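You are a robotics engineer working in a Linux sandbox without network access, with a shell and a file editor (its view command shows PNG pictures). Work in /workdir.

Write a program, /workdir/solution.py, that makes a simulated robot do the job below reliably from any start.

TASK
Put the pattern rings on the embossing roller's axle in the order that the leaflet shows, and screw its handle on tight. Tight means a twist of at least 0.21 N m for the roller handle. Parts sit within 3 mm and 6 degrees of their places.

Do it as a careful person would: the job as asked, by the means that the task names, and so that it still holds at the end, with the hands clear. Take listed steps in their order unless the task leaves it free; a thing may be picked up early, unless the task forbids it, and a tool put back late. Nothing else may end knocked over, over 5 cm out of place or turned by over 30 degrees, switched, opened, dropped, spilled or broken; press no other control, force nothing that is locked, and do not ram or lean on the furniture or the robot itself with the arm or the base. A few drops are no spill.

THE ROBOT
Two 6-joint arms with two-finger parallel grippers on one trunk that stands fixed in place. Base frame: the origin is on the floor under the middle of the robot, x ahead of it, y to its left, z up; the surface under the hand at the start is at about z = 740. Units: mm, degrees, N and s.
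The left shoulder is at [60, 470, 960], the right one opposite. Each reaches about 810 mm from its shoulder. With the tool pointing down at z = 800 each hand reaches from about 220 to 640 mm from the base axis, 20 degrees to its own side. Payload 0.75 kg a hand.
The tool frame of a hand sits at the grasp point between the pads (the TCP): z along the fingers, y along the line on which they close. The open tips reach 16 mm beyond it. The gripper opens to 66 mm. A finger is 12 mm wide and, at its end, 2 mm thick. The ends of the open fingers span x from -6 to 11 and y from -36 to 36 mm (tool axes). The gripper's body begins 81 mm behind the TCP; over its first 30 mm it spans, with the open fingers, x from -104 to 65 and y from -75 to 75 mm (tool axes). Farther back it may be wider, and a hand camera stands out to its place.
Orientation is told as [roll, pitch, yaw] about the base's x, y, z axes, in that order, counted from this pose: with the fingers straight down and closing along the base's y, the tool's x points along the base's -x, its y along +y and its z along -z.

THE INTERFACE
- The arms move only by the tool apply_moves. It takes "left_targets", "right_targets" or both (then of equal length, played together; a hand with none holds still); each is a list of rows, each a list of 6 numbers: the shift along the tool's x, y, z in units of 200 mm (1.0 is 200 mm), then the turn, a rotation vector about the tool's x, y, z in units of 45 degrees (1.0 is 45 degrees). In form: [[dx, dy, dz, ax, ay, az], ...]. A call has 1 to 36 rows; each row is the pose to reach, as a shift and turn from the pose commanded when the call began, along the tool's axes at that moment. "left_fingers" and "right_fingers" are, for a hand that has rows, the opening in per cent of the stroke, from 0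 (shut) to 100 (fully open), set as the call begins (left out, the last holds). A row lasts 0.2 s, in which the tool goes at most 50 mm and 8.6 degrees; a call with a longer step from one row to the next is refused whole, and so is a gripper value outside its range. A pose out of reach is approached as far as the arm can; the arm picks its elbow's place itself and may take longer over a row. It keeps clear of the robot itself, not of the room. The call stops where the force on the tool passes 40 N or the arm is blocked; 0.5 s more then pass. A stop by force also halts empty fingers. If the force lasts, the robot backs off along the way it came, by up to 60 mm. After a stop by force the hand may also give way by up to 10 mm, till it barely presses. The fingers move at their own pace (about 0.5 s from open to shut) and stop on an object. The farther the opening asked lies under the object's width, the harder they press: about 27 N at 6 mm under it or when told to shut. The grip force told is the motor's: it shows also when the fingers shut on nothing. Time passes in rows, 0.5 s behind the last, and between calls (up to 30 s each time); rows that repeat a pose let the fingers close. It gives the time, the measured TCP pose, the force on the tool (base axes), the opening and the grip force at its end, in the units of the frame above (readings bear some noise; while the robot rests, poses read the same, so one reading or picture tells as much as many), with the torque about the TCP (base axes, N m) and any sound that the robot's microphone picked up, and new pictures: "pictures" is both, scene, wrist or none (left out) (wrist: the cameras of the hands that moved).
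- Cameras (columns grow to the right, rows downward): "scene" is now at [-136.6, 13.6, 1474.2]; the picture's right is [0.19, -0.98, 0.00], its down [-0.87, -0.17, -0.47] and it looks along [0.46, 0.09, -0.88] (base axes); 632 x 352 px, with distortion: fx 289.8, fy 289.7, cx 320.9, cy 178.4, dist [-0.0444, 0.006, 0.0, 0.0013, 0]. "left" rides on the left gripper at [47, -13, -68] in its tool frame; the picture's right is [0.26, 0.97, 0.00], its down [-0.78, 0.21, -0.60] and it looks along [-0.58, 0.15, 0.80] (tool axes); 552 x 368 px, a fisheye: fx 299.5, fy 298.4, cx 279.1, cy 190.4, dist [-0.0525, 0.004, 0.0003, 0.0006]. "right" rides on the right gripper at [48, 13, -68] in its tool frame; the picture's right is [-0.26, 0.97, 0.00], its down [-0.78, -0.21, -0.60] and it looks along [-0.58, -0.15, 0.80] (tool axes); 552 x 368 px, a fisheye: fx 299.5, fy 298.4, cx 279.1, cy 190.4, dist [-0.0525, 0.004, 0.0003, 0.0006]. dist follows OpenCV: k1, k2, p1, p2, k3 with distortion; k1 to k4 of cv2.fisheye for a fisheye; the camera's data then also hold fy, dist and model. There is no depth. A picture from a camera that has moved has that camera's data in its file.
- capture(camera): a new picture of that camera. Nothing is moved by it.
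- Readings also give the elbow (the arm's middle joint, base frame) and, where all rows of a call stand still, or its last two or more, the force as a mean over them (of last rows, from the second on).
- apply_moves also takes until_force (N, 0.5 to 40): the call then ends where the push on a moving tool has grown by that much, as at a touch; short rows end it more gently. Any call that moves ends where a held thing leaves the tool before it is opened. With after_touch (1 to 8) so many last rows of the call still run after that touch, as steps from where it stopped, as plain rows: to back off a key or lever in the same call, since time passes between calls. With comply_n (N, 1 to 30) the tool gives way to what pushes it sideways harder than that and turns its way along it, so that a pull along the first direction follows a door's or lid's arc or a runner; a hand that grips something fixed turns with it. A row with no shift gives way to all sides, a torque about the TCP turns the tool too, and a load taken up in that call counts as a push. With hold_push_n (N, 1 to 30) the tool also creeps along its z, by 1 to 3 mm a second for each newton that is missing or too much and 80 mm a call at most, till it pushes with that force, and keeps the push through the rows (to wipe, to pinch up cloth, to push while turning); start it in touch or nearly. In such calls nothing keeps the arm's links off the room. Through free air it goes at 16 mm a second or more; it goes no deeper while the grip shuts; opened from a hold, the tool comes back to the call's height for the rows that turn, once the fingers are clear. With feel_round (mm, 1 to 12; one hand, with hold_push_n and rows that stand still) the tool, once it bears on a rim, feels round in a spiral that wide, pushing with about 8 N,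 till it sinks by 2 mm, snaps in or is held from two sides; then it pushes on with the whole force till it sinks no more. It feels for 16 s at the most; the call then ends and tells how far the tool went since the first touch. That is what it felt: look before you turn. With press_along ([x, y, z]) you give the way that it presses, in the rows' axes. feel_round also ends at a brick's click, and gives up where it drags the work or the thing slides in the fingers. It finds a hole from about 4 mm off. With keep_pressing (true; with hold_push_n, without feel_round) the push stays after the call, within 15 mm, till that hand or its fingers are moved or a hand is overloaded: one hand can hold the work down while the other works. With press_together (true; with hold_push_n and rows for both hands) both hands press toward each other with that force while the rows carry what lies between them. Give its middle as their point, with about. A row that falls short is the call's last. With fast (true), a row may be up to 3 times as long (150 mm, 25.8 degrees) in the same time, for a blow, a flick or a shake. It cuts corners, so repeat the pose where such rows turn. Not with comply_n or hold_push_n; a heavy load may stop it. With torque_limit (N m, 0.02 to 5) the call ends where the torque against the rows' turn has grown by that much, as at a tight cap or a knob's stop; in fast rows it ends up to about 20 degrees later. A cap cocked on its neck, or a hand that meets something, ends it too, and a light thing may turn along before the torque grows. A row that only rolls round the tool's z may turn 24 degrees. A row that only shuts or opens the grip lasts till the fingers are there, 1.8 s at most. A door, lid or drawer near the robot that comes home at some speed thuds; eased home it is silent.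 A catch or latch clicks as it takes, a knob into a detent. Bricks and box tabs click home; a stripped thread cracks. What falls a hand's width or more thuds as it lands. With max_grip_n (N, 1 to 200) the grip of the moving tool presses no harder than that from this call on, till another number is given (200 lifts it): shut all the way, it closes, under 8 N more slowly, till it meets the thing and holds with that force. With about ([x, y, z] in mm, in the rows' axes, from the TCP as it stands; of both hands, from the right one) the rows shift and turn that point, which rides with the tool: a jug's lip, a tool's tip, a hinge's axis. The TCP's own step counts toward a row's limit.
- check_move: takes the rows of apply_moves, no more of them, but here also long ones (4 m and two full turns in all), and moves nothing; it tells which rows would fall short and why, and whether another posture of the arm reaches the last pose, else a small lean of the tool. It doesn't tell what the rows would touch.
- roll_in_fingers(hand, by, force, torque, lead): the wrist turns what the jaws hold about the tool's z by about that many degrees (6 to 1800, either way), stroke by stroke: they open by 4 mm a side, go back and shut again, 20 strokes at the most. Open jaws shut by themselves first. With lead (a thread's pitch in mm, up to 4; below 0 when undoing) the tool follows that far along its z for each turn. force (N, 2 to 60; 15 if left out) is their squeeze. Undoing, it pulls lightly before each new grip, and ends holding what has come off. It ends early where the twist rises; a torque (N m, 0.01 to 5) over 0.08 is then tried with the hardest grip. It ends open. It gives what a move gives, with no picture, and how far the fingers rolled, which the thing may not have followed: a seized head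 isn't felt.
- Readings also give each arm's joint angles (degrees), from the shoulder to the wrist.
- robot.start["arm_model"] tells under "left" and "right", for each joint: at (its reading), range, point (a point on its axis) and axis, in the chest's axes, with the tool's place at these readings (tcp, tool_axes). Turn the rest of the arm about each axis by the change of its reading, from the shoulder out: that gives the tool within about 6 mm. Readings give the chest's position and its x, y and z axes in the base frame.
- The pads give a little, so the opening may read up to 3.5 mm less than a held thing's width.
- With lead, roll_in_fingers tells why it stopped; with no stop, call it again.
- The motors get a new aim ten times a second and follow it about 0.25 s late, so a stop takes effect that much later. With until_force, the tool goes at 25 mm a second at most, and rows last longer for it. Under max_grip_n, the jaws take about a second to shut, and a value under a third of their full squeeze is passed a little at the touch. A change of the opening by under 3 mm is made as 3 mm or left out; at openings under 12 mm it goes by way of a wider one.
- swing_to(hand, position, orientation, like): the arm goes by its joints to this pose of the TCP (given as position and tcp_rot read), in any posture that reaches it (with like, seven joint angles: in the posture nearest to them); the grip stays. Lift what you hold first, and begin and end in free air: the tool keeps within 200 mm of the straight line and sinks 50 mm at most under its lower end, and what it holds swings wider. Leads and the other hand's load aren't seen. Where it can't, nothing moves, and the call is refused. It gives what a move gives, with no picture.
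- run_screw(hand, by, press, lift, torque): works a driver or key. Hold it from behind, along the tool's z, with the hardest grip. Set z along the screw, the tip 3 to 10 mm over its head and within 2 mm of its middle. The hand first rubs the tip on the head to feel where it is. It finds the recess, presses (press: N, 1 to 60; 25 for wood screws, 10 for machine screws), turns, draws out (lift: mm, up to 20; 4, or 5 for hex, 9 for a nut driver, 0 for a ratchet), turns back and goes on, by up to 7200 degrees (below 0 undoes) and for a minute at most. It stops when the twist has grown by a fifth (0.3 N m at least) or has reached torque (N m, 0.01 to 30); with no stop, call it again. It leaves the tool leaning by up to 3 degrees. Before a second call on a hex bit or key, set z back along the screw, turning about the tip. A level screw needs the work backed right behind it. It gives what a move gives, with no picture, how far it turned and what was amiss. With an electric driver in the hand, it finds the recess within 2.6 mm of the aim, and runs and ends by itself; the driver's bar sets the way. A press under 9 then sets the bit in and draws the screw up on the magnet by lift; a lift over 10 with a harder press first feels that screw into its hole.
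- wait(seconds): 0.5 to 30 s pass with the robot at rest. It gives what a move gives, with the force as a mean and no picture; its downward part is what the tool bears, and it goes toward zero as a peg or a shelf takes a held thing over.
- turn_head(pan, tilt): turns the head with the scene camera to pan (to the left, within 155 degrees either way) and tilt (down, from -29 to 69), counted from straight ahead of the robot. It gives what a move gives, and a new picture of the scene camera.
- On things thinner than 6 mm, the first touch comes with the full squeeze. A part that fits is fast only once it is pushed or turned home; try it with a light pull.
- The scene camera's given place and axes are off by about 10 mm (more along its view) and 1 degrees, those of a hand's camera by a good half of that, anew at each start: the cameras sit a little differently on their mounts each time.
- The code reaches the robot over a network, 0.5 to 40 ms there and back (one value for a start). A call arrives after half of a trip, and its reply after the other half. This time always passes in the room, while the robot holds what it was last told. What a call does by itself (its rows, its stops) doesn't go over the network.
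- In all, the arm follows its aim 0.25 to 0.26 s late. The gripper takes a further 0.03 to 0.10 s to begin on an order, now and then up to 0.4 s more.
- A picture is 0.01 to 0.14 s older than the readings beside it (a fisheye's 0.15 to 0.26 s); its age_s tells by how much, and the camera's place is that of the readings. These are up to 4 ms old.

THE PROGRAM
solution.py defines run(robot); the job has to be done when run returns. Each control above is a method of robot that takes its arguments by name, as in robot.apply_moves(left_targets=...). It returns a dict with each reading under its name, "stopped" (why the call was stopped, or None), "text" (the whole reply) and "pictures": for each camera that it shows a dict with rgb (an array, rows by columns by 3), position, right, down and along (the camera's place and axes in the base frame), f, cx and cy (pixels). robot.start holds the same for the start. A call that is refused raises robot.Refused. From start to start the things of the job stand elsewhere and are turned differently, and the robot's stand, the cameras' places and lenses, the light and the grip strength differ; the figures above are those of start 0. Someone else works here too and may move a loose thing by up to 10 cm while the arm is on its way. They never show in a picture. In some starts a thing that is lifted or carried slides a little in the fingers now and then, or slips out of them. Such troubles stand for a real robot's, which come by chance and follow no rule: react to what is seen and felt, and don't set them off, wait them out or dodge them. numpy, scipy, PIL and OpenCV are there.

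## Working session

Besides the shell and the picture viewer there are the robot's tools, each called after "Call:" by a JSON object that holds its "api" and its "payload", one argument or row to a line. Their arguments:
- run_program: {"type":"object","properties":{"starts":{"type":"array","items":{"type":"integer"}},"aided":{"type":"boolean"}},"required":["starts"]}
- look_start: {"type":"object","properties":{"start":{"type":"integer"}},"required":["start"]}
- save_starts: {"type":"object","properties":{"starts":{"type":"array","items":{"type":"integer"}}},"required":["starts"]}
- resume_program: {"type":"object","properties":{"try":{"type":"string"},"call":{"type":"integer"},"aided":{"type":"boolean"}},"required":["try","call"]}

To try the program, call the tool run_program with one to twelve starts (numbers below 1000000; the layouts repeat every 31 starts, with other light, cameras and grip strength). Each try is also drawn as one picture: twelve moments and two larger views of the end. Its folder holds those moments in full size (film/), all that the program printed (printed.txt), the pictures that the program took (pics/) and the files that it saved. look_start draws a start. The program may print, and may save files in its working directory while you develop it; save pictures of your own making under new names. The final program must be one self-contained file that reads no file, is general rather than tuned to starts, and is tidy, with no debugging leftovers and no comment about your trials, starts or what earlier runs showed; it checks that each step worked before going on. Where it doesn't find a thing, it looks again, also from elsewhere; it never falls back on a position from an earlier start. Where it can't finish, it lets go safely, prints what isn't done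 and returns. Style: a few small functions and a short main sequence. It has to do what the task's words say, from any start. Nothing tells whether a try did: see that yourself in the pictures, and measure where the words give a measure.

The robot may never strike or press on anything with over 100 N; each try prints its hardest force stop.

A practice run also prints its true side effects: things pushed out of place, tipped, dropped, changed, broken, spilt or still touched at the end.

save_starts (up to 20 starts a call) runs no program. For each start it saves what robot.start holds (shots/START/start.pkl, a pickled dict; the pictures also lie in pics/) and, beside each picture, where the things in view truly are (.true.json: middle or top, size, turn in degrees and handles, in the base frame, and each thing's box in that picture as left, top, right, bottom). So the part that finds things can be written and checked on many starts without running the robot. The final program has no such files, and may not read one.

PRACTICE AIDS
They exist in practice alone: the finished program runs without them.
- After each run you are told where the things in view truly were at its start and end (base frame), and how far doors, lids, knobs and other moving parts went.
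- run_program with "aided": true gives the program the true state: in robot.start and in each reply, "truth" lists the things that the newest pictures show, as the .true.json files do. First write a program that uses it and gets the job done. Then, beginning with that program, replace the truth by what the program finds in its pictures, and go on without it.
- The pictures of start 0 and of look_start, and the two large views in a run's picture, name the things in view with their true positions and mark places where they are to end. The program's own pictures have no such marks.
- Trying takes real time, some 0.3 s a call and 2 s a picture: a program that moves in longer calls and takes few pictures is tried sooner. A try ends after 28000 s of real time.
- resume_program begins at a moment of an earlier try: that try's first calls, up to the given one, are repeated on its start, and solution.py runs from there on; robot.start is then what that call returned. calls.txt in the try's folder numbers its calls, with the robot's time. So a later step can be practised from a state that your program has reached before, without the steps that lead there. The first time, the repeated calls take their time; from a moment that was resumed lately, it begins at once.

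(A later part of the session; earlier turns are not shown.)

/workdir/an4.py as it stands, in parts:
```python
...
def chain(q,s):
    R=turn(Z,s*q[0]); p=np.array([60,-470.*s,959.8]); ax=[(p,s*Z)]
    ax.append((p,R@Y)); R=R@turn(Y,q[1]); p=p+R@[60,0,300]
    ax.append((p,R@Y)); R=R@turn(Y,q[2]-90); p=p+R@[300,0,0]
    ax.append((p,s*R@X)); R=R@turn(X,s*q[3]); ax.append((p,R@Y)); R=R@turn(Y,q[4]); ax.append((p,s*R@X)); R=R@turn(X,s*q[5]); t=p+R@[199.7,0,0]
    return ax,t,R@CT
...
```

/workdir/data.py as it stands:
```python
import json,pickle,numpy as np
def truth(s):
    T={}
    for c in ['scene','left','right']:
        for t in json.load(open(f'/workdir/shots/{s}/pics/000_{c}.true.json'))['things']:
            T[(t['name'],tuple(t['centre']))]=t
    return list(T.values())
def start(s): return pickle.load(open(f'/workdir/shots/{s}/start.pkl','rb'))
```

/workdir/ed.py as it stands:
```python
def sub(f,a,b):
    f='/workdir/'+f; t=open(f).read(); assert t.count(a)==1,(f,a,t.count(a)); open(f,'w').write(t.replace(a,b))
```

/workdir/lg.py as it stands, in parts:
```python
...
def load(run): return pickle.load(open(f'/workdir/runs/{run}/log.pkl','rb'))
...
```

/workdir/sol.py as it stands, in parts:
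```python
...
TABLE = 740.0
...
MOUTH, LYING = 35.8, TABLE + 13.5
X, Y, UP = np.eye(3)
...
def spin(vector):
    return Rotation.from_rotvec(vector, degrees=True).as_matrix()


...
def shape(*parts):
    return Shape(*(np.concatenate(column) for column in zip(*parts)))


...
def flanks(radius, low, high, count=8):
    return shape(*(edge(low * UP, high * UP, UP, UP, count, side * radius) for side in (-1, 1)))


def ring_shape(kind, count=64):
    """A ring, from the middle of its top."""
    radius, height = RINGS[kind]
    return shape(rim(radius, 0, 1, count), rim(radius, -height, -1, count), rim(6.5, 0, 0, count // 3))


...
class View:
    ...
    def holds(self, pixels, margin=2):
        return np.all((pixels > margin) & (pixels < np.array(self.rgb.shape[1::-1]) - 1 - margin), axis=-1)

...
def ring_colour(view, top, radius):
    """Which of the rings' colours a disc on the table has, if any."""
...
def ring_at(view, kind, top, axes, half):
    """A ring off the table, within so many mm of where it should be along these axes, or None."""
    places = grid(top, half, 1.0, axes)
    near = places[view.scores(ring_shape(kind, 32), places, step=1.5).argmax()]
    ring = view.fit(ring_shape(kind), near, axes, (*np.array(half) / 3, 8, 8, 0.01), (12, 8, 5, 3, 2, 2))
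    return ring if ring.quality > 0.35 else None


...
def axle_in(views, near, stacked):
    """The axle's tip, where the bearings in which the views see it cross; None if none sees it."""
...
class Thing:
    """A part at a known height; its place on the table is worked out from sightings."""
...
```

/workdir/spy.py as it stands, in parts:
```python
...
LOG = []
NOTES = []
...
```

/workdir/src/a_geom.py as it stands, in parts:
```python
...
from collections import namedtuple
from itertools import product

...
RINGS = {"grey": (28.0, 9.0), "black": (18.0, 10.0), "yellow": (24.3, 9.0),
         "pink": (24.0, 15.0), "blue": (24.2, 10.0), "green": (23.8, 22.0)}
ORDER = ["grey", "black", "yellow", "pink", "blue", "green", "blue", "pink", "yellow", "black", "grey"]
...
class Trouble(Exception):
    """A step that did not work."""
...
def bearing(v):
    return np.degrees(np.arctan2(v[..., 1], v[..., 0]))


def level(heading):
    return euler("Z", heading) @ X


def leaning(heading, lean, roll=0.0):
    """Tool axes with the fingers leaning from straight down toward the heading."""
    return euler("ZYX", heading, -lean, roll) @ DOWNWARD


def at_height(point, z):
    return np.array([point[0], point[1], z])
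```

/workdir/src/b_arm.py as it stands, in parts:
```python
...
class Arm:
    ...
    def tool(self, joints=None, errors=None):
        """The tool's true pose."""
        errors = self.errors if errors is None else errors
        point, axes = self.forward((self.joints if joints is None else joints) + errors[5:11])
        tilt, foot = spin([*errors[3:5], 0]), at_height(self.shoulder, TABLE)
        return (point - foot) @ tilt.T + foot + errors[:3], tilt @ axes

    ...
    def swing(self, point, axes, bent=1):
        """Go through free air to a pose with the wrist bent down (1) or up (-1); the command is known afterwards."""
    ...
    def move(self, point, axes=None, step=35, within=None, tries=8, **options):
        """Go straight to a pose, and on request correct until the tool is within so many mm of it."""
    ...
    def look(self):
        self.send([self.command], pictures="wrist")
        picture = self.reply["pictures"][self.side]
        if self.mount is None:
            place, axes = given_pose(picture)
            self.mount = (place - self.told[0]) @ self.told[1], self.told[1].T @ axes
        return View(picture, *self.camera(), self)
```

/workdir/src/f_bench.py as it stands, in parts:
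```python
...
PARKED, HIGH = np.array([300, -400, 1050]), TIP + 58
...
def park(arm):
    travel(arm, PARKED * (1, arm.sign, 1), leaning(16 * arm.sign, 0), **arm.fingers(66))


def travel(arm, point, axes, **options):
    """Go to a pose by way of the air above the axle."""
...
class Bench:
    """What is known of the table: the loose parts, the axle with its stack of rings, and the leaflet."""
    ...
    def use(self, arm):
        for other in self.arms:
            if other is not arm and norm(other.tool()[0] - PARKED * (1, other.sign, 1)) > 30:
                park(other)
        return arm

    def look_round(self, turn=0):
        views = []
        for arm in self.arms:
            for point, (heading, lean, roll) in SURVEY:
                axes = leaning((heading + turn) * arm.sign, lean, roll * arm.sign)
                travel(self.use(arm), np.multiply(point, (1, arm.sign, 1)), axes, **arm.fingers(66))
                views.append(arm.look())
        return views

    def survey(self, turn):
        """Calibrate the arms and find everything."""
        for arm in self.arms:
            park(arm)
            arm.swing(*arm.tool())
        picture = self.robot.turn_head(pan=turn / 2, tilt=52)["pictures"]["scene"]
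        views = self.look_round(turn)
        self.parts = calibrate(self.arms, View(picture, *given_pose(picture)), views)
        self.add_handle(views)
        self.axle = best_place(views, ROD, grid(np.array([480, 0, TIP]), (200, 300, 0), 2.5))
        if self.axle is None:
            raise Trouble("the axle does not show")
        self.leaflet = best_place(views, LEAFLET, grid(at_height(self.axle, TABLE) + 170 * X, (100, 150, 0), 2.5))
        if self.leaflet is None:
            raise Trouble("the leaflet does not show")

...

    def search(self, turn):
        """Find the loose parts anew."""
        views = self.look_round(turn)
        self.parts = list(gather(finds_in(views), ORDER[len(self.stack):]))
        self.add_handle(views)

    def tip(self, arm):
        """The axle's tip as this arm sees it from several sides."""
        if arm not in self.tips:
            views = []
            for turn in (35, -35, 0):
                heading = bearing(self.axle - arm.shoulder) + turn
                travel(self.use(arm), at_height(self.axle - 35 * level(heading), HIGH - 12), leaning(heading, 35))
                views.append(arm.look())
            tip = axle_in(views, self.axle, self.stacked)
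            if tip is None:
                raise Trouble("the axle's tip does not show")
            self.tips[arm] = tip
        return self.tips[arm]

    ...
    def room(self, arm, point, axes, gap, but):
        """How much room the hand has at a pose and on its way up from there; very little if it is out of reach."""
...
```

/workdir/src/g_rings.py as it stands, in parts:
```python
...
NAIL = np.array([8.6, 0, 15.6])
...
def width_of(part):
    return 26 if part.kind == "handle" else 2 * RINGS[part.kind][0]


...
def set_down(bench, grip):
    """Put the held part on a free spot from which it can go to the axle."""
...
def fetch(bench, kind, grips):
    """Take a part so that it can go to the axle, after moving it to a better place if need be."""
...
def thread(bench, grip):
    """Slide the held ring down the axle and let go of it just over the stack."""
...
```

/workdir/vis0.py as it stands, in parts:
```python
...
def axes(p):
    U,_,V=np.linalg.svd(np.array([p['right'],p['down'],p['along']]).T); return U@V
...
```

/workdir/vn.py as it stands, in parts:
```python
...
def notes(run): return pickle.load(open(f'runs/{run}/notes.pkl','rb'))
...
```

```bash
cd /workdir && cat src/g_rings.py spy.py e7.py build.sh
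```

```text
# ---------------------------------------------------------------- picking up and setting down

# The corner of the fingers that is lowest when the hand leans.
NAIL = np.array([8.6, 0, 15.6])
# A way to hold a part: the tool's pose at the table, the fingers' opening, whether the part
# can go to the axle as it is held, and how awkward all that is.
Grip = namedtuple("Grip", "part arm point axes gap direct cost")


def width_of(part):
    return 26 if part.kind == "handle" else 2 * RINGS[part.kind][0]


def check_hold(grip, width):
    if not -5 < grip.arm.width - width < 3:
        raise Trouble(f"the {grip.part.kind} part is not in the fingers")


def threading_way(bench, arm, lean):
    """A heading at which the hand can slide a ring down the axle and back away from it, or None."""
    for turn in (0, 15, -15, 30, -30, 45, -45):
        heading = bearing(bench.axle - arm.shoulder) + turn * arm.sign
        over = bench.axle - leaning(heading, lean) @ NAIL
        path = over + np.outer((40, 0, -60, -120, -112), UP) - np.outer((0, 0, 0, 0, 45), level(heading))
        if arm.reaches(path, leaning(heading, lean)):
            return heading
    return None


def ring_grips(bench, ring):
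    radius, height = RINGS[ring.kind]
    gap = min(2 * radius + 12, 66)
    for arm, lean in product(bench.arms, (0, 10, 20, 30, 35, 40, 45)):
        direct = lean >= 30 and threading_way(bench, arm, lean) is not None
        for turn in range(-120, 121, 15):
            axes = leaning(bearing(ring.point - arm.shoulder) + turn, lean)
            point = at_height(ring.point, TABLE + height / 5) - axes @ NAIL
            cost = abs(turn) / 40 + abs(lean - 35) / 10 + norm(ring.point - bench.axle) / 200 + 6 * (not direct)
            yield Grip(ring, arm, point, axes, gap, direct, cost - bench.room(arm, point, axes, gap, ring))


def easiest(grips):
    for grip in sorted(grips, key=lambda grip: grip.cost):
        if grip.cost < 20 and not grip.arm.meets_body(grip.point, grip.axes):
            return grip
    raise Trouble("the hand has no way to the part's place")


def find_again(bench, part, view):
    """Where a part lies now. One that does not show is struck from the list."""
    if part.kind == "handle":
        handle = handle_in([view], grid(at_height(part.point, LYING), (130, 130, 0), 3.5))
        poses = [handle[:2]] if handle else []
    else:
        top = ring_near(view, part.kind, part.point, 12)
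        tops = [top] if top is not None else [top for kind, top in rings_in(view) if kind == part.kind]
        tops = [view.ray_to(top, part.point[2]) for top in tops]
        poses = [(top, part.axes) for top in tops if bench.gaps(top[None], part)[0] > 10]
    if not poses:
        bench.parts.remove(part)
        raise Trouble(f"the {part.kind} part is not where it was")
    return poses[0]


def pick_up(bench, grip):
    """Look at the part from above, take it and lift it a little."""
    arm, part, (point, axes) = bench.use(grip.arm), grip.part, (grip.part.point, grip.part.axes)
    travel(arm, grip.point + 45 * UP, grip.axes, **arm.fingers(grip.gap))
    part.point, part.axes = find_again(bench, part, arm.look())
    turn = spin_of(part.axes @ axes.T) * UP
    if norm(part.point - point) > 6 or norm(turn) > 6:
        raise Trouble(f"the {part.kind} part has moved")
    point, axes = at_height(part.point + spin(turn) @ (grip.point - point), grip.point[2]), spin(turn) @ grip.axes
    arm.move(point + (part.point[2] - TABLE + 8) * UP, axes, within=2)
    lower(arm, point, axes, 1.5)
    arm.grip(0)
    bench.held = grip = grip._replace(point=arm.tool()[0], axes=arm.tool()[1])
    check_hold(grip, width_of(part))
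    arm.move(grip.point + 45 * UP)
    return grip


def lower(arm, point, axes, within=2.5):
    """Go down a short way where something may be in the way."""
    arm.move(point, axes, step=8, within=within, tries=3)
    if arm.tool()[0][2] > point[2] + 3:
        raise Trouble("the hand met something on its way down")


def set_down(bench, grip):
    """Put the held part on a free spot from which it can go to the axle."""
    arm, part, ways = grip.arm, grip.part, []
    for spot, turn in product(bench.free_spots(part), (0, -30, 30, -60, 60)):
        spot = at_height(spot, part.point[2])
        swing = euler("Z", bearing(spot - arm.shoulder) + turn + 90 - bearing(grip.axes[:, 1]))
        point, axes = spot + swing @ (grip.point - part.point), swing @ grip.axes
        backward = dot(swing @ part.axes[:, 2], unit(bench.nearest.shoulder - spot)) > 0.8
        cost = 0.1 * len(ways) + 4 * backward - bench.room(arm, point, axes, grip.gap, part)
        ways.append(Grip(Thing(part.kind, spot, swing @ part.axes), arm, point, axes, grip.gap, False, cost))
    there = easiest(ways)
    travel(arm, there.point + 20 * UP, there.axes)
    arm.move(there.point + 0.5 * UP, step=8, within=2, tries=2)
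    arm.grip(grip.gap)
    part.point, part.axes, bench.held = there.part.point, there.part.axes, None
    arm.move(there.point + 45 * UP)


def fetch(bench, kind, grips):
    """Take a part so that it can go to the axle, after moving it to a better place if need be."""
    for turn in (0, 20, -20):
        if not any(part.kind == kind for part in bench.parts):
            bench.search(turn)
    for _ in range(3):
        grip = easiest(grip for part in bench.parts if part.kind == kind for grip in grips(bench, part))
        if grip.direct:
            bench.tip(grip.arm)
            return pick_up(bench, grip)
        set_down(bench, pick_up(bench, grip))
    raise Trouble(f"the {kind} part cannot be brought to the axle")


# ---------------------------------------------------------------- the rings

def thread(bench, grip):
    """Slide the held ring down the axle and let go of it just over the stack."""
    arm, kind, tip = grip.arm, grip.part.kind, bench.tip(grip.arm)
    heading, height = threading_way(bench, arm, round(np.degrees(np.arccos(-grip.axes[2, 2])))), RINGS[kind][1]
    axes = euler("Z", heading + 90 - bearing(grip.axes[:, 1])) @ grip.axes
    top = (grip.part.point - grip.point) @ grip.axes
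    travel(arm, tip + (height + 36) * UP - axes @ top, axes)
    view, (point, axes) = arm.look(), arm.tool()
    check_hold(grip, width_of(grip.part))
    ring = ring_at(view, kind, point + axes @ top, euler("Z", heading), (10, 2, 8))
    if ring is None:
        raise Trouble(f"the {kind} ring sits badly in the fingers")
    top = (ring.point - point) @ axes
    axes = spin(np.degrees(np.cross(ring.axes[:, 2], UP))) @ axes
    seen = axle_in([view], tip, bench.stacked)
    over = (tip if seen is None else seen) + height * UP - axes @ top
    arm.move(over + 5 * UP, axes, within=1)
    deepest = min(TIP - bench.stacked - 1.5, 120)
    for depth in [d for d in (8, 20, 40, 60, 80, 100) if d < deepest - 4] + [deepest]:
        lower(arm, over - depth * UP, axes)
    arm.grip(min(grip.gap + 4, 66))
    bench.held = None
    bench.parts.remove(grip.part)
    arm.move(over - (deepest - 8) * UP - 45 * level(heading), axes)
import pickle, time, traceback
np.set_printoptions(precision=2, suppress=True, linewidth=200, legacy='1.25')
LOG = []
NOTES = []
class Spy:
    def __init__(s, robot):
        s.robot, s.start, s.Refused = robot, robot.start, robot.Refused
        LOG.append(robot.start)
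    def __getattr__(s, name):
        def call(**kw):
            r = getattr(s.robot, name)(**kw)
            r = dict(r); r['call'] = (name, kw); LOG.append(r)
            return r
        return call
def dump():
    pickle.dump(LOG, open('log.pkl', 'wb')); pickle.dump(NOTES, open('notes.pkl', 'wb'))
def spied(f):
    def run(robot):
        try: f(Spy(robot))
        except Exception: print(traceback.format_exc()[-900:])
        dump()
    return run
LINES = []; NOTES.append(('lines', LINES))
def traced(name, show):
    f = globals()[name]
    def g(*a, **k):
        n = len(LOG); r = f(*a, **k)
        s = show(r, *a, **k)
        if s: LINES.append(f'[{n}-{len(LOG)}] {name} {s}')
        return r
    globals()[name] = g
def keep(view, name, items):
    NOTES.append((name, [i for i, r in enumerate(LOG) if any(p is view.picture for p in (r.get('pictures') or {}).values())][0], view.arm.side, view.place, view.axes, [(tuple(f), p, a) for f, p, a in items]))
def s_ring(r, view, kind, top, axes, half):
    if r: keep(view, 'ring', [(ring_shape(kind), r.point, r.axes)])
    return (kind, r and ((r.point - top) @ axes, r.axes[:2, 2] * 57, round(r.quality, 2)))
traced('ring_at', s_ring)
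def s_axle(r, views, near, stacked):
    for v in views: keep(v, 'axle', [(shape(flanks(4, -11, -1, 10), flanks(6, -45, -15, 10)), near if r is None else r, np.eye(3))])
    return (len(views), None if r is None else (r - near)[:2])
traced('axle_in', s_axle)
traced('pick_up', lambda r, b, g: (g.part.kind, g.arm.side, g.direct, round(g.cost, 1), 'lean', round(np.degrees(np.arccos(-g.axes[2, 2]))), 'shift', (r.point - g.point)[:2], 'w', g.arm.width))
ERR = []
def s_lower(r, arm, point, axes, w=0): ERR.append(arm.tool()[0] - point)
traced('lower', s_lower)
@spied
def run(robot):
    b = Bench(robot); b.survey(0)
    print(len(b.parts), b.axle, b.leaflet - b.axle)
    for kind in ORDER:
        for k in range(3):
            try:
                ERR.clear(); g = fetch(b, kind, ring_grips); thread(b, g); b.stack.append(kind); pass
                v = g.arm.look(); ring_at(v, kind, at_height(b.tip(g.arm), b.stacked), np.eye(3), (0.5, 0.5, 25))
                break
            except Trouble as t:
                print('T', t, len(LOG))
                if b.held: return
    for a in b.arms: park(a)
    NOTES.append(('state', [a.errors for a in b.arms], [a.mount for a in b.arms], b.parts and [(p.kind, p.point, p.axes) for p in b.parts], b.axle, b.leaflet))
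#!/bin/bash
# usage: build.sh [dev file]  -> solution.py
cd /workdir; { for f in src/[a-y]_*.py; do cat $f; echo; echo; done; [ -n "$1" ] && cat "$@"; } | python3 -c "import sys; print(sys.stdin.read().rstrip())" > ${OUT:-solution.py}
```

```bash
cd /workdir && ls runs && cat runs/016_start6/printed.txt | tail -20 && cat dv.py t15.py vn.py ed.py && cat shots/6/pics/*scene*.true.json | head -60
```

```text
002_start1
004_start1
005_start10
006_start12
006_start13
006_start16
006_start29
006_start5
006_start6
007_start12
007_start13
007_start16
007_start5
007_start6
008_start14
008_start19
008_start26
009_start26
009_start6
010_start26
011_start6
012_start6
013_start6
014_start6
015_start6
016_start6
12 [435. -40. 942.] [ 165.   15. -202.]
T the left hand was stopped: stopped in row 6 (left hand): the held thing left the tool; the commanded pose is now the measured one 186
from sol import *
from lg import load,wrist,bgr,montage
import data,time,sys,pickle
np.set_printoptions(precision=2,suppress=True,linewidth=200,legacy='1.25')
NAME={'guide':'grey','spacer':'black','fluted':'yellow','ribbed':'pink','beaded':'blue','quilted':'green'}
def true_rings(T): return [(k:=NAME[t['name'].split()[0]],np.r_[t['centre'][:2],TABLE+RINGS[k][1]]) for t in T if t['name'].endswith(' ring')]
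def overlay(view,items,z=2,crop=None,text=''):
    im=cv2.resize(view.picture['rgb'][...,::-1],None,fx=z,fy=z,interpolation=cv2.INTER_CUBIC)
    for form,p,a in items:
        px,n,sh=view.outline(form,p[None],a)
        for u in px[0][sh[0]]: cv2.circle(im,tuple(((u+.5)*z).astype(int)),1,(0,0,255),-1)
    if crop is not None:
        c,w,h=crop; u=(view.pixels(c)*z).astype(int) if len(c)==3 else (np.array(c)*z).astype(int); B=1500
        im=cv2.copyMakeBorder(im,B,B,B,B,0)[u[1]+B-h:u[1]+B+h,u[0]+B-w:u[0]+B+w].copy()
    cv2.putText(im,text,(3,15),0,.45,(0,0,255),1)
    return im
class Fake:
    def __init__(s,start): s.start=start
def replay(run,sides=None,pick=None):
    L=load(run); rb=Fake(L[0]); arms={c:Arm(rb,c) for c in('left','right')}; views=[]
    for i,r,c,p in wrist(L):
        if i==0 or (pick is not None and i not in pick): continue
        a=arms[c]; a.read(r)
        if a.mount is None:
            place,axes=given_pose(p); a.mount=(place-a.told[0])@a.told[1],a.told[1].T@axes
        v=View(p,*a.camera(),a); v.i=i; v.reply=r; views.append(v)
    sc=[r['pictures']['scene'] for r in L[1:] if 'scene' in (r.get('pictures') or {})][0]
    return L,[a for a in arms.values() if a.mount is not None],View(sc,*given_pose(sc)),views
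def align(rings,T):
    """rigid 2-D map from truth to the program's frame"""
    R=true_rings(T); A=[];B=[]
    for r in rings:
        k,t=min(R,key=lambda x:norm(x[1]-r.point)+1000*(x[0]!=r.kind))
        if norm(t-r.point)<45: A.append(t);B.append(r.point)
    A,B=np.array(A),np.array(B); ca,cb=A.mean(0),B.mean(0); h=np.angle(np.sum(((B-cb)[:,:2]@[1,1j])*np.conj((A-ca)[:,:2]@[1,1j])),deg=True); Rz=euler('Z',h)
    f=lambda p:(np.array(p,float)-ca)@Rz.T+cb
    return f,h,norm(f(A)-B)
import os
def calibrated(run):
    L,arms,sc,views=replay(run); fn=f'v/cal2_{run}.pkl'
    if not os.path.exists(fn):
        rings,S=map_rings(arms,sc,views); pickle.dump(([a.errors for a in arms],[(r.kind,r.point) for r in rings]),open(fn,'wb'))
    E,R=pickle.load(open(fn,'rb')); rings=[Thing(*r) for r in R]
    for a,e in zip(arms,E): a.errors=e
    for v in views: v.place,v.axes=v.arm.camera(v.joints)
    f,h,e=align(rings,L[0]['truth']); T={t['name']:t for t in L[0]['truth']}
    return L,arms,sc,views,rings,f,h,T
def commands(L,side):
    """tracked command (joints) and reading per call of this arm"""
    arm=Arm(Fake(L[0]),side); cp=None; out=[]
    for i,r in enumerate(L[1:],1):
        name,kw=r['call']
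        if name=='swing_to' and kw['hand']==side: cp,cR=np.array(kw['position']),euler('xyz',*kw['orientation'])@DOWNWARD
        elif name=='apply_moves' and side+'_targets' in kw and cp is not None:
            t=np.array(kw[side+'_targets'][-1]); cp=cp+cR@t[:3]*200; cR=cR@spin(t[3:]*45)
        else: continue
        arm.read(r)
        if r['stopped']: cp,cR=arm.told
        out.append((i,arm.inverse(cp,cR),arm.joints.copy(),r))
    return out
from dv import *
L=load(sys.argv[1]); a,b=int(sys.argv[3]),int(sys.argv[4])
for i,c,q,r in commands(L,sys.argv[2]):
    if a<=i<=b:
        s=sys.argv[2]; print(i,len(r['call'][1].get(s+'_targets',[])),np.array(r[s+'_position']).round(1),'q',q.round(1),'lag',(c-q).round(2),'F',np.array(r[s+'_wrist_force']).round(0), r['stopped'] or '')
from dv import *
def notes(run): return pickle.load(open(f'runs/{run}/notes.pkl','rb'))
def draw(L,n,z=1.3,w=200,h=150):
    name,i,side,place,axes,items=n; v=View(L[i]['pictures'][side],place,axes)
    return overlay(v,[(Shape(*f),p,a) for f,p,a in items],z,(items[0][1],w,h),f'{name} {i}')
if __name__=='__main__':
    run=sys.argv[1]; L=load(run); N=[n for n in notes(run) if n[0] in sys.argv[2].split(',')]
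    if len(sys.argv)>3: N=[n for n in N if int(sys.argv[3])<=n[1]<=int(sys.argv[4])]
    montage([draw(L,n) for n in N[:12]],'v/a.png',4,1)
def sub(f,a,b):
    f='/workdir/'+f; t=open(f).read(); assert t.count(a)==1,(f,a,t.count(a)); open(f,'w').write(t.replace(a,b))
{"time_s": 0.0, "things": [{"name": "guide ring", "centre": [540.0, -6.0, 744.0], "size": [56.0, 56.0, 9.0], "yaw": 102.0, "tilt": 0, "foot_top_z": [740.0, 749.0], "box": [346, 106, 363, 121]}, {"name": "spacer ring", "centre": [362.0, -27.0, 745.0], "size": [36.0, 36.0, 10.0], "yaw": 48.0, "tilt": 0, "foot_top_z": [740.0, 750.0], "box": [350, 153, 362, 165]}, {"name": "fluted ring", "centre": [369.0, 211.0, 744.0], "size": [50.0, 50.0, 9.0], "yaw": -149.0, "tilt": 0, "foot_top_z": [740.0, 749.0], "box": [268, 140, 285, 155]}, {"name": "ribbed ring", "centre": [484.0, -192.0, 747.0], "size": [48.0, 48.0, 15.0], "yaw": -92.0, "tilt": 0, "foot_top_z": [740.0, 755.0], "box": [405, 125, 422, 140]}, {"name": "beaded ring", "centre": [502.0, 180.0, 745.0], "size": [50.0, 50.0, 10.0], "yaw": -138.0, "tilt": 0, "foot_top_z": [740.0, 750.0], "box": [288, 109, 304, 122]}, {"name": "quilted ring", "centre": [460.0, 79.0, 751.0], "size": [48.0, 48.0, 22.0], "yaw": 123.0, "tilt": 0, "foot_top_z": [740.0, 762.0], "box": [317, 120, 333, 136]}, {"name": "beaded ring", "centre": [285.0, -216.0, 745.0], "size": [50.0, 50.0, 10.0], "yaw": -99.0, "tilt": 0, "foot_top_z": [740.0, 750.0], "box": [413, 182, 432, 198]}, {"name": "ribbed ring", "centre": [341.0, -109.0, 747.0], "size": [48.0, 48.0, 15.0], "yaw": -130.0, "tilt": 0, "foot_top_z": [740.0, 755.0], "box": [376, 160, 393, 177]}, {"name": "fluted ring", "centre": [518.0, -355.0, 744.0], "size": [50.0, 50.0, 9.0], "yaw": 150.0, "tilt": 0, "foot_top_z": [740.0, 749.0], "box":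 [457, 124, 474, 137]}, {"name": "spacer ring", "centre": [281.0, 161.0, 745.0], "size": [36.0, 36.0, 10.0], "yaw": -58.0, "tilt": 0, "foot_top_z": [740.0, 750.0], "box": [280, 169, 294, 181]}, {"name": "guide ring", "centre": [494.0, -109.0, 744.0], "size": [56.0, 56.0, 9.0], "yaw": 35.0, "tilt": 0, "foot_top_z": [740.0, 749.0], "box": [377, 120, 395, 135]}, {"name": "roller handle", "centre": [386.0, -226.0, 754.0], "size": [28.0, 28.0, 54.0], "yaw": 17.0, "tilt": 92, "foot_top_z": [739.0, 768.0], "box": [418, 148, 435, 169]}, {"name": "roller axle", "centre": [440.0, -40.0, 845.0], "size": [28.0, 28.0, 194.0], "yaw": -90.0, "tilt": 0, "foot_top_z": [748.0, 942.0], "box": [359, 88, 374, 135]}, {"name": "pink macaron box inner wall", "centre": [362.0, -438.0, 741.0], "handles": [[362.0, -423.0, 741.0]], "moves": "turns", "axis": [1.0, 0.0, 0.0], "pivot": [362.0, -462.0, 741.0], "now": 0.0, "shut_open": [90.0, 0.0], "box": [489, 157, 513, 200]}, {"name": "short pillar", "centre": [396.0, 410.0, 796.0], "size": [17.0, 17.0, 77.0], "yaw": -90.0, "tilt": 0, "foot_top_z": [758.0, 835.0], "box": [204, 113, 215, 128]}, {"name": "sugar rose", "centre": [292.0, 410.0, 781.0], "size": [27.0, 27.0, 46.0], "yaw": -90.0, "tilt": 0, "foot_top_z": [758.0, 804.0], "box": [193, 147, 204, 157]}]}
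```

View /workdir/start0/pics/000_scene.png

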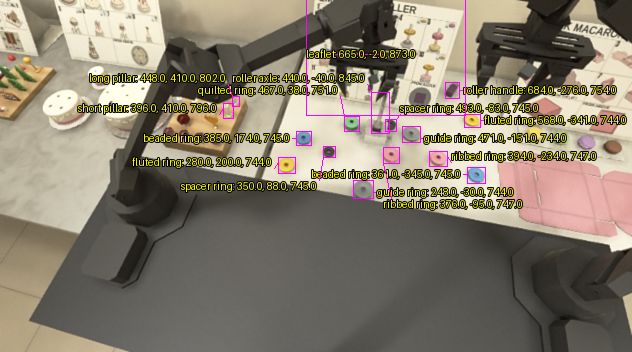

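```bash
cd /workdir && python3 - <<'E'
from ed import sub
sub('src/a_geom.py','from itertools import product','from itertools import chain, product')
sub('src/f_bench.py','''    def tip(self, arm):
        """The axle's tip as this arm sees it from several sides."""
        if arm not in self.tips:
            views = []
            for turn in (35, -35, 0):
                heading = bearing(self.axle - arm.shoulder) + turn
                travel(self.use(arm), at_height(self.axle - 35 * level(heading), HIGH - 12), leaning(heading, 35))
                views.append(arm.look())
            tip = axle_in(views, self.axle, self.stacked)
''','''    def axle_views(self, arm):
        for turn in (35, -35, 0):
            heading = bearing(self.axle - arm.shoulder) + turn
            travel(self.use(arm), at_height(self.axle - 35 * level(heading), HIGH - 12), leaning(heading, 35))
            yield arm.look()

    def tip(self, arm):
        """The axle's tip as this arm sees it from several sides."""
        if arm not in self.tips:
            tip = axle_in(list(self.axle_views(arm)), self.axle, self.stacked)
''')
sub('src/g_rings.py','''def check_hold(grip, width):
    if not -5 < grip.arm.width - width < 3:
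        raise''','''def holds(grip):
    return -5 < grip.arm.width - width_of(grip.part) < 3


def check_hold(grip):
    if not holds(grip):
        raise''')
sub('src/g_rings.py','check_hold(grip, width_of(part))','check_hold(grip)')
sub('src/g_rings.py','check_hold(grip, width_of(grip.part))','check_hold(grip)')
open('src/g_rings.py','a').write('''

def on_stack(bench, arm, kind, views):
    """Whether one of the views shows a ring of this colour lying flat on the stack."""
    top = at_height(bench.tip(arm), bench.stacked + RINGS[kind][1])
    for view in views:
        ring = ring_at(view, kind, top, np.eye(3), (0.5, 0.5, 25))
        if ring and abs(ring.point[2] - top[2]) < 3.5 and ring_colour(view, ring.point, RINGS[kind][0]) == kind:
            return True
    return False


def add_ring(bench, attempt):
    kind, arm = ORDER[len(bench.stack)], bench.nearest
    if not (attempt and on_stack(bench, arm, kind, bench.axle_views(arm))):
        grip = fetch(bench, kind, ring_grips)
        thread(bench, grip)
        if not on_stack(bench, grip.arm, kind, chain([grip.arm.look()], bench.axle_views(grip.arm))):
            raise Trouble(f"the {kind} ring does not lie on the stack")
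    bench.stack.append(kind)
''')
open('src/y_main.py','w').write('''# ---------------------------------------------------------------- the job

def clear_hands(bench):
    """Put down what is held and bring both hands back to their resting poses."""
    grip, bench.held = bench.held, None
    if grip and holds(grip):
        grip.arm.move(at_height(grip.arm.tool()[0], HIGH))
        set_down(bench, grip)
    elif grip:
        grip.arm.grip(grip.gap)
    for arm in bench.arms:
        park(arm)
        arm.swing(*arm.tool())


def persist(bench, step):
    """Try a step until it works. After a mishap, the hands are cleared and the table is looked over again."""
    for attempt in range(8):
        try:
            if attempt:
                clear_hands(bench)
                if step is not Bench.survey:
                    bench.search(attempt)
            return step(bench, attempt)
        except (Trouble, bench.robot.Refused) as trouble:
            print(f"Trying again: {trouble}")
    raise Trouble("too many attempts failed")
''')
sub('src/f_bench.py','''    def look_round(self, turn=0):
        views = []
''','''    def look_round(self, attempt):
        """Views of the whole table from both hands, turned a little differently at each attempt."""
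        views, turn = [], (0, 20, -20)[attempt % 3]
''')
sub('src/f_bench.py','def survey(self, turn):','def survey(self, attempt):')
sub('src/f_bench.py','''        for arm in self.arms:
            park(arm)
            arm.swing(*arm.tool())
        picture = self.robot.turn_head(pan=turn / 2, tilt=52)["pictures"]["scene"]
        views = self.look_round(turn)
''','''        for arm in self.arms:
            park(arm)
            arm.swing(*arm.tool())
        picture = self.robot.turn_head(pan=(0, 10, -10)[attempt % 3], tilt=52)["pictures"]["scene"]
        views = self.look_round(attempt)
''')
sub('src/f_bench.py','''    def search(self, turn):
        """Find the loose parts anew."""
        views = self.look_round(turn)''','''    def search(self, attempt):
        """Find the loose parts anew."""
        views = self.look_round(attempt)''')
sub('src/g_rings.py','''    for turn in (0, 20, -20):
        if not any(part.kind == kind for part in bench.parts):
            bench.search(turn)
''','''    if not any(part.kind == kind for part in bench.parts):
        raise Trouble(f"no {kind} part shows on the table")
''')
E
cat > e10.py <<'E'
LINES = []; NOTES.append(('lines', LINES))
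def traced(name, show):
    f = globals()[name]
    def g(*a, **k):
        n = len(LOG); r = f(*a, **k)
        s = show(r, *a, **k)
        if s: LINES.append(f'[{n}-{len(LOG)}] {name} {s}')
        return r
    globals()[name] = g
def keep(view, name, items):
    NOTES.append((name, [i for i, r in enumerate(LOG) if any(p is view.picture for p in (r.get('pictures') or {}).values())][0], view.arm.side, view.place, view.axes, [(tuple(f), p, a) for f, p, a in items]))
def s_ring(r, view, kind, top, axes, half):
    if r: keep(view, 'ring', [(ring_shape(kind), r.point, r.axes)])
    return (kind, r and ((r.point - top) @ axes, r.axes[:2, 2] * 57, round(r.quality, 2), ring_colour(view, r.point, RINGS[kind][0])))
traced('ring_at', s_ring)
def s_axle(r, views, near, stacked):
    for v in views: keep(v, 'axle', [(shape(flanks(4, -11, -1, 10), flanks(6, -45, -15, 10)), near if r is None else r, np.eye(3))])
    return (len(views), None if r is None else (r - near)[:2])
traced('axle_in', s_axle)
traced('pick_up', lambda r, b, g: (g.part.kind, g.arm.side, g.direct, round(g.cost, 1), 'lean', round(np.degrees(np.arccos(-g.axes[2, 2]))), 'shift', (r.point - g.point)[:2], 'w', g.arm.width))
traced('set_down', lambda r, b, g: (g.part.kind, g.part.point))
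traced('on_stack', lambda r, *a: str(r))
def state(b):
    NOTES.append(('state', len(LOG) - 1, dict(errors=[a.errors for a in b.arms], mounts=[a.mount for a in b.arms], command=[a.command for a in b.arms], parts=[(p.kind, p.point, p.axes) for p in b.parts], axle=b.axle, leaflet=b.leaflet, tips={a.side: t for a, t in b.tips.items()}, stack=list(b.stack))))
_print = print
def print(*a):
    LINES.append(f'[{len(LOG)}] ' + ' '.join(map(str, a))); _print(f'[{len(LOG)}]', *a)
E
cat > e11.py <<'E'
@spied
def run(robot):
    b = Bench(robot); persist(b, Bench.survey); state(b)
    print(len(b.parts), b.axle, b.leaflet - b.axle)
    for _ in ORDER: persist(b, add_ring)
    clear_hands(b); state(b); print('done')
E
./build.sh spy.py e10.py e11.py && python3 -c "import solution"
```

```text
(no output)
```

Call:
{"api": "run_program", "payload": {
  "starts": [6,1]
}}

```text
start 6: the program ran to its end; ended at 470 s after 318 calls; force stops 0; side effects: none; picture: runs/017_start6/film.png
truly, at the start (base frame, mm): guide ring middle [540.0, -6.0, 744.0], turned 102.0 degrees; spacer ring middle [362.0, -27.0, 745.0], turned 48.0 degrees; fluted ring middle [369.0, 211.0, 744.0], turned -149.0 degrees; ribbed ring middle [484.0, -192.0, 747.0], turned -92.0 degrees; beaded ring middle [502.0, 180.0, 745.0], turned -138.0 degrees; quilted ring middle [460.0, 79.0, 751.0], turned 123.0 degrees; beaded ring middle [285.0, -216.0, 745.0], turned -99.0 degrees; ribbed ring middle [341.0, -109.0, 747.0], turned -130.0 degrees; fluted ring middle [518.0, -355.0, 744.0], turned 150.0 degrees; spacer ring middle [281.0, 161.0, 745.0], turned -58.0 degrees; guide ring middle [494.0, -109.0, 744.0], turned 35.0 degrees; roller handle middle [386.0, -226.0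, 754.0], turned 17.0 degrees; roller axle middle [440.0, -40.0, 845.0], turned -90.0 degrees; pink macaron box inner wall middle [362.0, -438.0, 741.0], turned to 0.0 degrees (shut 90.0, open 0.0); short pillar middle [396.0, 410.0, 796.0], turned -90.0 degrees; sugar rose middle [292.0, 410.0, 781.0], turned -90.0 degrees
truly, at the end (base frame, mm): guide ring middle [440.0, -40.0, 806.0], turned 123.0 degrees; spacer ring middle [440.0, -41.0, 816.0], turned 39.0 degrees; fluted ring middle [440.0, -40.0, 825.0], turned -130.0 degrees; ribbed ring middle [440.0, -40.0, 894.0], turned -47.0 degrees; beaded ring middle [440.0, -40.0, 849.0], turned -127.0 degrees; quilted ring middle [440.0, -39.0, 865.0], turned 129.0 degrees; beaded ring middle [440.0, -40.0, 881.0], turned -130.0 degrees; ribbed ring middle [440.0, -40.0, 837.0], turned -120.0 degrees; fluted ring middle [440.0, -40.0, 906.0], turned -145.0 degrees; guide ring middle [439.0, -40.0, 925.0], turned -1.0 degrees; roller handle middle [386.0, -226.0, 754.0], turned 17.0 degrees; heart topper middle [344.0, 435.0, 796.0], turned -90.0 degrees; sugar rose middle [292.0, 410.0, 781.0], turned -90.0 degrees; sugar rose middle [292.0, 460.0, 781.0], turned -90.0 degrees; short pillar middle [396.0, 410.0, 796.0], turned -90.0 degrees; short pillar middle [396.0, 460.0, 796.0], turned -90.0 degrees
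truly, parts that move: pink macaron box inner wall turns from 90 (shut) to 0 (open) degrees: 0 at the start, 0 to 0 on the way, 0 at the end; pink macaron box wall top turns from 90 (shut) to 0 (open) degrees: -0 at the start, -0 to -0 on the way, -0 at the end; pink macaron box right front ear turns from 90 (shut) to 0 (open) degrees: -0 at the start, -0 to -0 on the way, -0 at the end; pink macaron box front wall turns from 90 (shut) to 0 (open) degrees: -0 at the start, -0 to -0 on the way, -0 at the end; pink macaron box left front ear turns from 90 (shut) to 0 (open) degrees: -0 at the start, -0 to -0 on the way, -0 at the end
[33] 12 [435. -40. 942.] [ 165.   15. -202.]
[319] done

start 1: the program ran to its end; ended at 511 s after 339 calls; force stops 0; side effects: none; picture: runs/017_start1/film.png
truly, at the start (base frame, mm): guide ring middle [397.0, 52.0, 744.0], turned 86.0 degrees; spacer ring middle [524.0, -197.0, 745.0], turned 78.0 degrees; fluted ring middle [457.0, 247.0, 744.0], turned -3.0 degrees; ribbed ring middle [335.0, -78.0, 747.0], turned 36.0 degrees; beaded ring middle [371.0, 238.0, 745.0], turned 40.0 degrees; quilted ring middle [580.0, 112.0, 751.0], turned -149.0 degrees; beaded ring middle [431.0, -158.0, 745.0], turned 76.0 degrees; ribbed ring middle [450.0, -61.0, 747.0], turned 92.0 degrees; fluted ring middle [324.0, -234.0, 744.0], turned -6.0 degrees; spacer ring middle [321.0, 162.0, 745.0], turned 138.0 degrees; guide ring middle [542.0, -118.0, 744.0], turned -53.0 degrees; roller handle middle [445.0, -249.0, 754.0], turned 165.0 degrees; roller axle middle [490.0, 10.0, 845.0], turned -90.0 degrees; pink macaron box inner wall middle [412.0, -388.0, 741.0], turned to 0.0 degrees (shut 90.0, open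 0.0); pink macaron box wall top middle [412.0, -415.0, 741.0], turned to -0.0 degrees (shut 90.0, open 0.0); pink macaron box right front ear middle [317.0, -441.0, 741.0], turned to -0.0 degrees (shut 90.0, open 0.0)
truly, at the end (base frame, mm): guide ring middle [490.0, 10.0, 806.0], turned 92.0 degrees; spacer ring middle [490.0, 11.0, 915.0], turned 115.0 degrees; fluted ring middle [490.0, 11.0, 825.0], turned 10.0 degrees; ribbed ring middle [491.0, 11.0, 837.0], turned 53.0 degrees; beaded ring middle [490.0, 11.0, 881.0], turned 59.0 degrees; quilted ring middle [490.0, 10.0, 865.0], turned -161.0 degrees; beaded ring middle [491.0, 11.0, 849.0], turned 114.0 degrees; ribbed ring middle [490.0, 11.0, 894.0], turned 99.0 degrees; fluted ring middle [490.0, 11.0, 906.0], turned 17.0 degrees; spacer ring middle [490.0, 10.0, 816.0], turned 119.0 degrees; guide ring middle [490.0, 10.0, 925.0], turned -26.0 degrees; roller handle middle [445.0, -249.0, 754.0], turned 165.0 degrees; sugar rose middle [342.0, 460.0, 781.0], turned -90.0 degrees; heart topper middle [394.0, 485.0, 796.0], turned -90.0 degrees; sugar rose middle [342.0, 510.0, 781.0], turned -90.0 degrees; short pillar middle [446.0, 460.0, 796.0], turned -90.0 degrees
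truly, parts that move: pink macaron box inner wall turns from 90 (shut) to 0 (open) degrees: 0 at the start, 0 to 0 on the way, 0 at the end; pink macaron box wall top turns from 90 (shut) to 0 (open) degrees: -0 at the start, -0 to -0 on the way, -0 at the end; pink macaron box right front ear turns from 90 (shut) to 0 (open) degrees: -0 at the start, -0 to -0 on the way, -0 at the end; pink macaron box front wall turns from 90 (shut) to 0 (open) degrees: -0 at the start, -0 to -0 on the way, -0 at the end; pink macaron box left front ear turns from 90 (shut) to 0 (open) degrees: -0 at the start, -0 to -0 on the way, -0 at the end
[33] 12 [480.  10. 942.] [ 150.  -15. -202.]
[340] done
```

View /workdir/runs/017_start6/film.png

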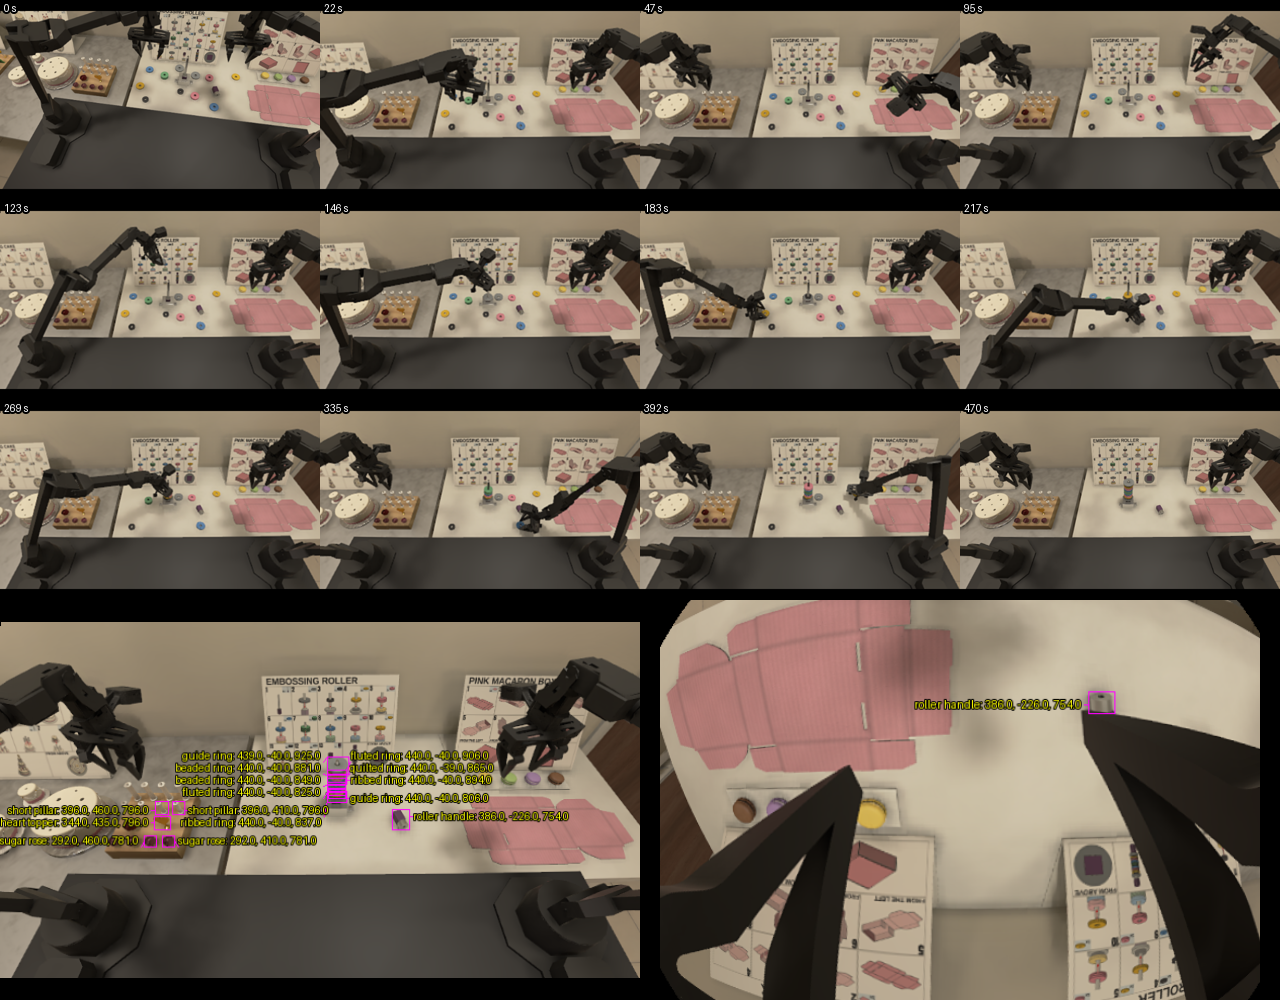

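```bash
cd /workdir && cat > ln.py <<'E'
import pickle,sys,re
for run in sys.argv[1].split(','):
    N=pickle.load(open(f'runs/{run}/notes.pkl','rb'))
    for l in N[0][1]:
        if len(sys.argv)<3 or re.search(sys.argv[2],l): print(re.sub(r'array|\s{2,}',' ',l))
E
python3 ln.py 017_start1 'ring_at|set_down|Try' ; tail -3 runs/017_start6/calls.txt; tail -3 runs/017_start1/calls.txt
```

```text
[52-52] ring_at ('grey', ( ([-0.6 , 0.6 , 0.75]),  ([-0.16, -0.14]), 0.55, 'grey'))
[70-70] ring_at ('grey', ( ([ 0.08, -0.1 , 0.51]),  ([-0.53, -0.02]), 0.54, 'grey'))
[85-85] ring_at ('black', ( ([-0.01, -0.31, 0.35]),  ([-0.27, -0.18]), 0.61, 'black'))
[99-99] ring_at ('black', ( ([ 0.2 , -0.22, 0.38]),  ([-0.67, 0.22]), 0.53, 'black'))
[119-119] ring_at ('yellow', ( ([ 2.69, 1.59, -0.01]),  ([-1.04, 0.63]), 0.52, 'yellow'))
[134-134] ring_at ('yellow', ( ([0.2 , 0.18, 0.82]),  ([-0.74, -0.58]), 0.47, 'yellow'))
[148-148] ring_at ('pink', ( ([ 2. , 3.8 , -0.22]),  ([-1.23, 0.33]), 0.61, 'pink'))
[159-159] ring_at ('pink', ( ([ 0.05, -0.02, 0.44]),  ([-0.12, 0.39]), 0.51, 'pink'))
[173-173] ring_at ('blue', ( ([ 0.69, 1.79, -0.44]),  ([ 0.3 , -0.43]), 0.72, 'blue'))
[185-185] ring_at ('blue', ( ([ 0.1 , -0.06, 1.03]),  ([0.71, 0.38]), 0.55, 'blue'))
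[199-199] ring_at ('green', ( ([1.54, 0.69, 0.41]),  ([-0.65, 1.11]), 0.51, 'green'))
[212-212] ring_at ('green', ( ([0.11, 0.04, 0.05]),  ([-0.42, 0.38]), 0.51, 'green'))
[226-226] ring_at ('blue', ( ([ 1.73, 0.87, -0.32]),  ([0.08, 0.11]), 0.68, 'blue'))
[238-238] ring_at ('blue', ( ([0.06, 0.03, 0.71]),  ([ 0.43, -0.97]), 0.58, 'blue'))
[254-254] ring_at ('pink', ( ([2.91, 1.15, 0.04]),  ([-1.36, -0.5 ]), 0.51, 'pink'))
[265-265] ring_at ('pink', ( ([0.05, 0. , 0.06]),  ([0.3 , 0.01]), 0.47, 'pink'))
[279-279] ring_at ('yellow', ( ([ 1.06, -1.4 , 0.51]),  ([ 0.5 , -0.17]), 0.52, 'yellow'))
[290-290] ring_at ('yellow', ( ([-0.02, 0.06, 0.21]),  ([ 0. , -0.45]), 0.67, 'yellow'))
[305-305] ring_at ('black', ( ([ 1.66, -0.04, -0.46]),  ([-0.22, -1.07]), 0.5, 'black'))
[313-313] ring_at ('black', ( ([-0.06, 0.05, 0.21]),  ([ 0.04, -0.09]), 0.54, 'black'))
[327-327] ring_at ('grey', ( ([-0.86, 0.07, 1.01]),  ([-0.3 , -0.22]), 0.54, 'grey'))
[335-335] ring_at ('grey', ( ([-0.08, 0.1 , 0.23]),  ([-0.22, -0.47]), 0.51, 'grey'))
316 466.7 s apply_moves
317 469.8 s apply_moves
318 470.5 s swing_to
337 506.8 s apply_moves
338 510.4 s apply_moves
339 511.1 s swing_to
```

```bash
cd /workdir && python3 - <<'E'
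from ed import sub
sub('src/g_rings.py','''# A way to hold a part: the tool's pose at the table, the fingers' opening, whether the part
# can go to the axle as it is held, and how awkward all that is.
Grip = namedtuple("Grip", "part arm point axes gap direct cost")


def width_of(part):
    return 26 if part.kind == "handle" else 2 * RINGS[part.kind][0]


def holds(grip):
    return -5 < grip.arm.width - width_of(grip.part) < 3
''','''# A way to hold a part: the tool's pose at the table, the part's width and the fingers' opening,
# whether the part can go to the axle as it is held, and how awkward all that is.
Grip = namedtuple("Grip", "part arm point axes width gap direct cost")


def holds(grip):
    return -5 < grip.arm.width - grip.width < 3
''')
sub('src/g_rings.py','''yield Grip(ring, arm, point, axes, gap, direct, cost - bench.room(arm, point, axes, gap, ring))''','''cost -= bench.room(arm, point, axes, gap, ring)
            yield Grip(ring, arm, point, axes, 2 * radius, gap, direct, cost)''')
sub('src/g_rings.py','''        ways.append(Grip(Thing(part.kind, spot, swing @ part.axes), arm, point, axes, grip.gap, False, cost))''','''        moved = Thing(part.kind, spot, swing @ part.axes)
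        ways.append(grip._replace(part=moved, point=point, axes=axes, cost=cost))''')
open('src/h_handle.py','w').write('''# ---------------------------------------------------------------- the handle

def handle_grips(bench, handle):
    """Grips across the handle's square and from end to end. Only an upright one can be turned to point it down."""
    along = handle.axes[:, 2]
    for arm, turn, lean in product(bench.arms, (0, 90, 180, 270), (0, 15, 30, 45)):
        width, gap, shift = (MOUTH + 18, 66, 9) if turn % 180 else (26, 44, 4)
        axes = leaning(bearing(along) + turn, lean)
        point = at_height(handle.point - shift * along, TABLE + 2.5) - axes @ NAIL + 4 * axes[:, 0]
        direct = turn == lean == 0 and arm is bench.nearest
        cost = 8 * (not direct) + width / 25 + lean / 30 - bench.room(arm, point, axes, gap, handle)
        yield Grip(handle, arm, point, axes, width, gap, direct, cost)
''')
E
cat > mkstate.py <<'E'
import pickle,sys,base64,zlib
run=sys.argv[1]; N=[n for n in pickle.load(open(f'runs/{run}/notes.pkl','rb')) if n[0]=='state']; L=pickle.load(open(f'runs/{run}/log.pkl','rb'))
n=N[int(sys.argv[2]) if len(sys.argv)>2 else -1]; print('log index',n[1],list(n[2]))
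start={k:v for k,v in L[0].items() if k in('arm_model','chest position')}
open('st.py','w').write(f'''import base64
STATE, START = pickle.loads(base64.b64decode({base64.b64encode(pickle.dumps((n[2],start)))!r}))
def restore(robot):
    robot.start = {{**START, **robot.start}}; LOG[0] = robot.start
    b = Bench(robot)
    for a, e, m, c in zip(b.arms, STATE['errors'], STATE['mounts'], STATE['command']): a.errors, a.mount, a.command = e, m, c
    b.parts = [Thing(*p) for p in STATE['parts']]; b.axle, b.leaflet, b.stack = STATE['axle'], STATE['leaflet'], STATE['stack']
    b.tips = {{a: STATE['tips'][a.side] for a in b.arms if a.side in STATE['tips']}}
    return b
''')
E
python3 mkstate.py 017_start6
cat > e12.py <<'E'
def tr(arm, tag):
    r = arm.reply; t = [t for t in r.get('truth', []) if t['name'] == 'roller handle']
    print(tag, arm.tool()[0], 'w', arm.width, t and (t[0]['centre'], t[0]['yaw'], t[0]['tilt']))
@spied
def run(robot):
    b = restore(robot)
    grip = fetch(b, 'handle', handle_grips); arm = grip.arm; part = grip.part
    held = (part.point - grip.point) @ grip.axes, grip.axes.T @ part.axes
    print(arm.side, held[0], held[1][:, 2]); arm.look()
    tip = b.tip(arm); heading = bearing(tip - arm.shoulder)
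    travel(arm, at_height(tip - 150 * level(heading), HIGH + 20), leaning(heading, 0))
    arm.swing(at_height(tip - 70 * level(heading), 1010), leaning(heading, 90), -1)
    arm.look(); tr(arm, 'swing')
    mouth = held[0] - MOUTH * held[1][:, 2]
    def pose(turn, above):
        axes = leaning(heading + turn, 90); axes = spin(np.degrees(np.cross(axes @ held[1][:, 2], UP))) @ axes
        return tip + above * UP - axes @ mouth, axes
    for turn, above in ((0, 18), (0, 5), (45, 5), (-45, 5)):
        arm.move(*pose(turn, above), within=1); arm.look(); tr(arm, (turn, above))
        if above == 18 or turn == 45: NOTES.append(('held', held, tip, heading))
    state(b); NOTES[-1][2].update(held=held, heading=heading)
E
./build.sh spy.py e10.py st.py e12.py && python3 -c "import solution"
```

```text
log index 318 ['errors', 'mounts', 'command', 'parts', 'axle', 'leaflet', 'tips', 'stack']
```

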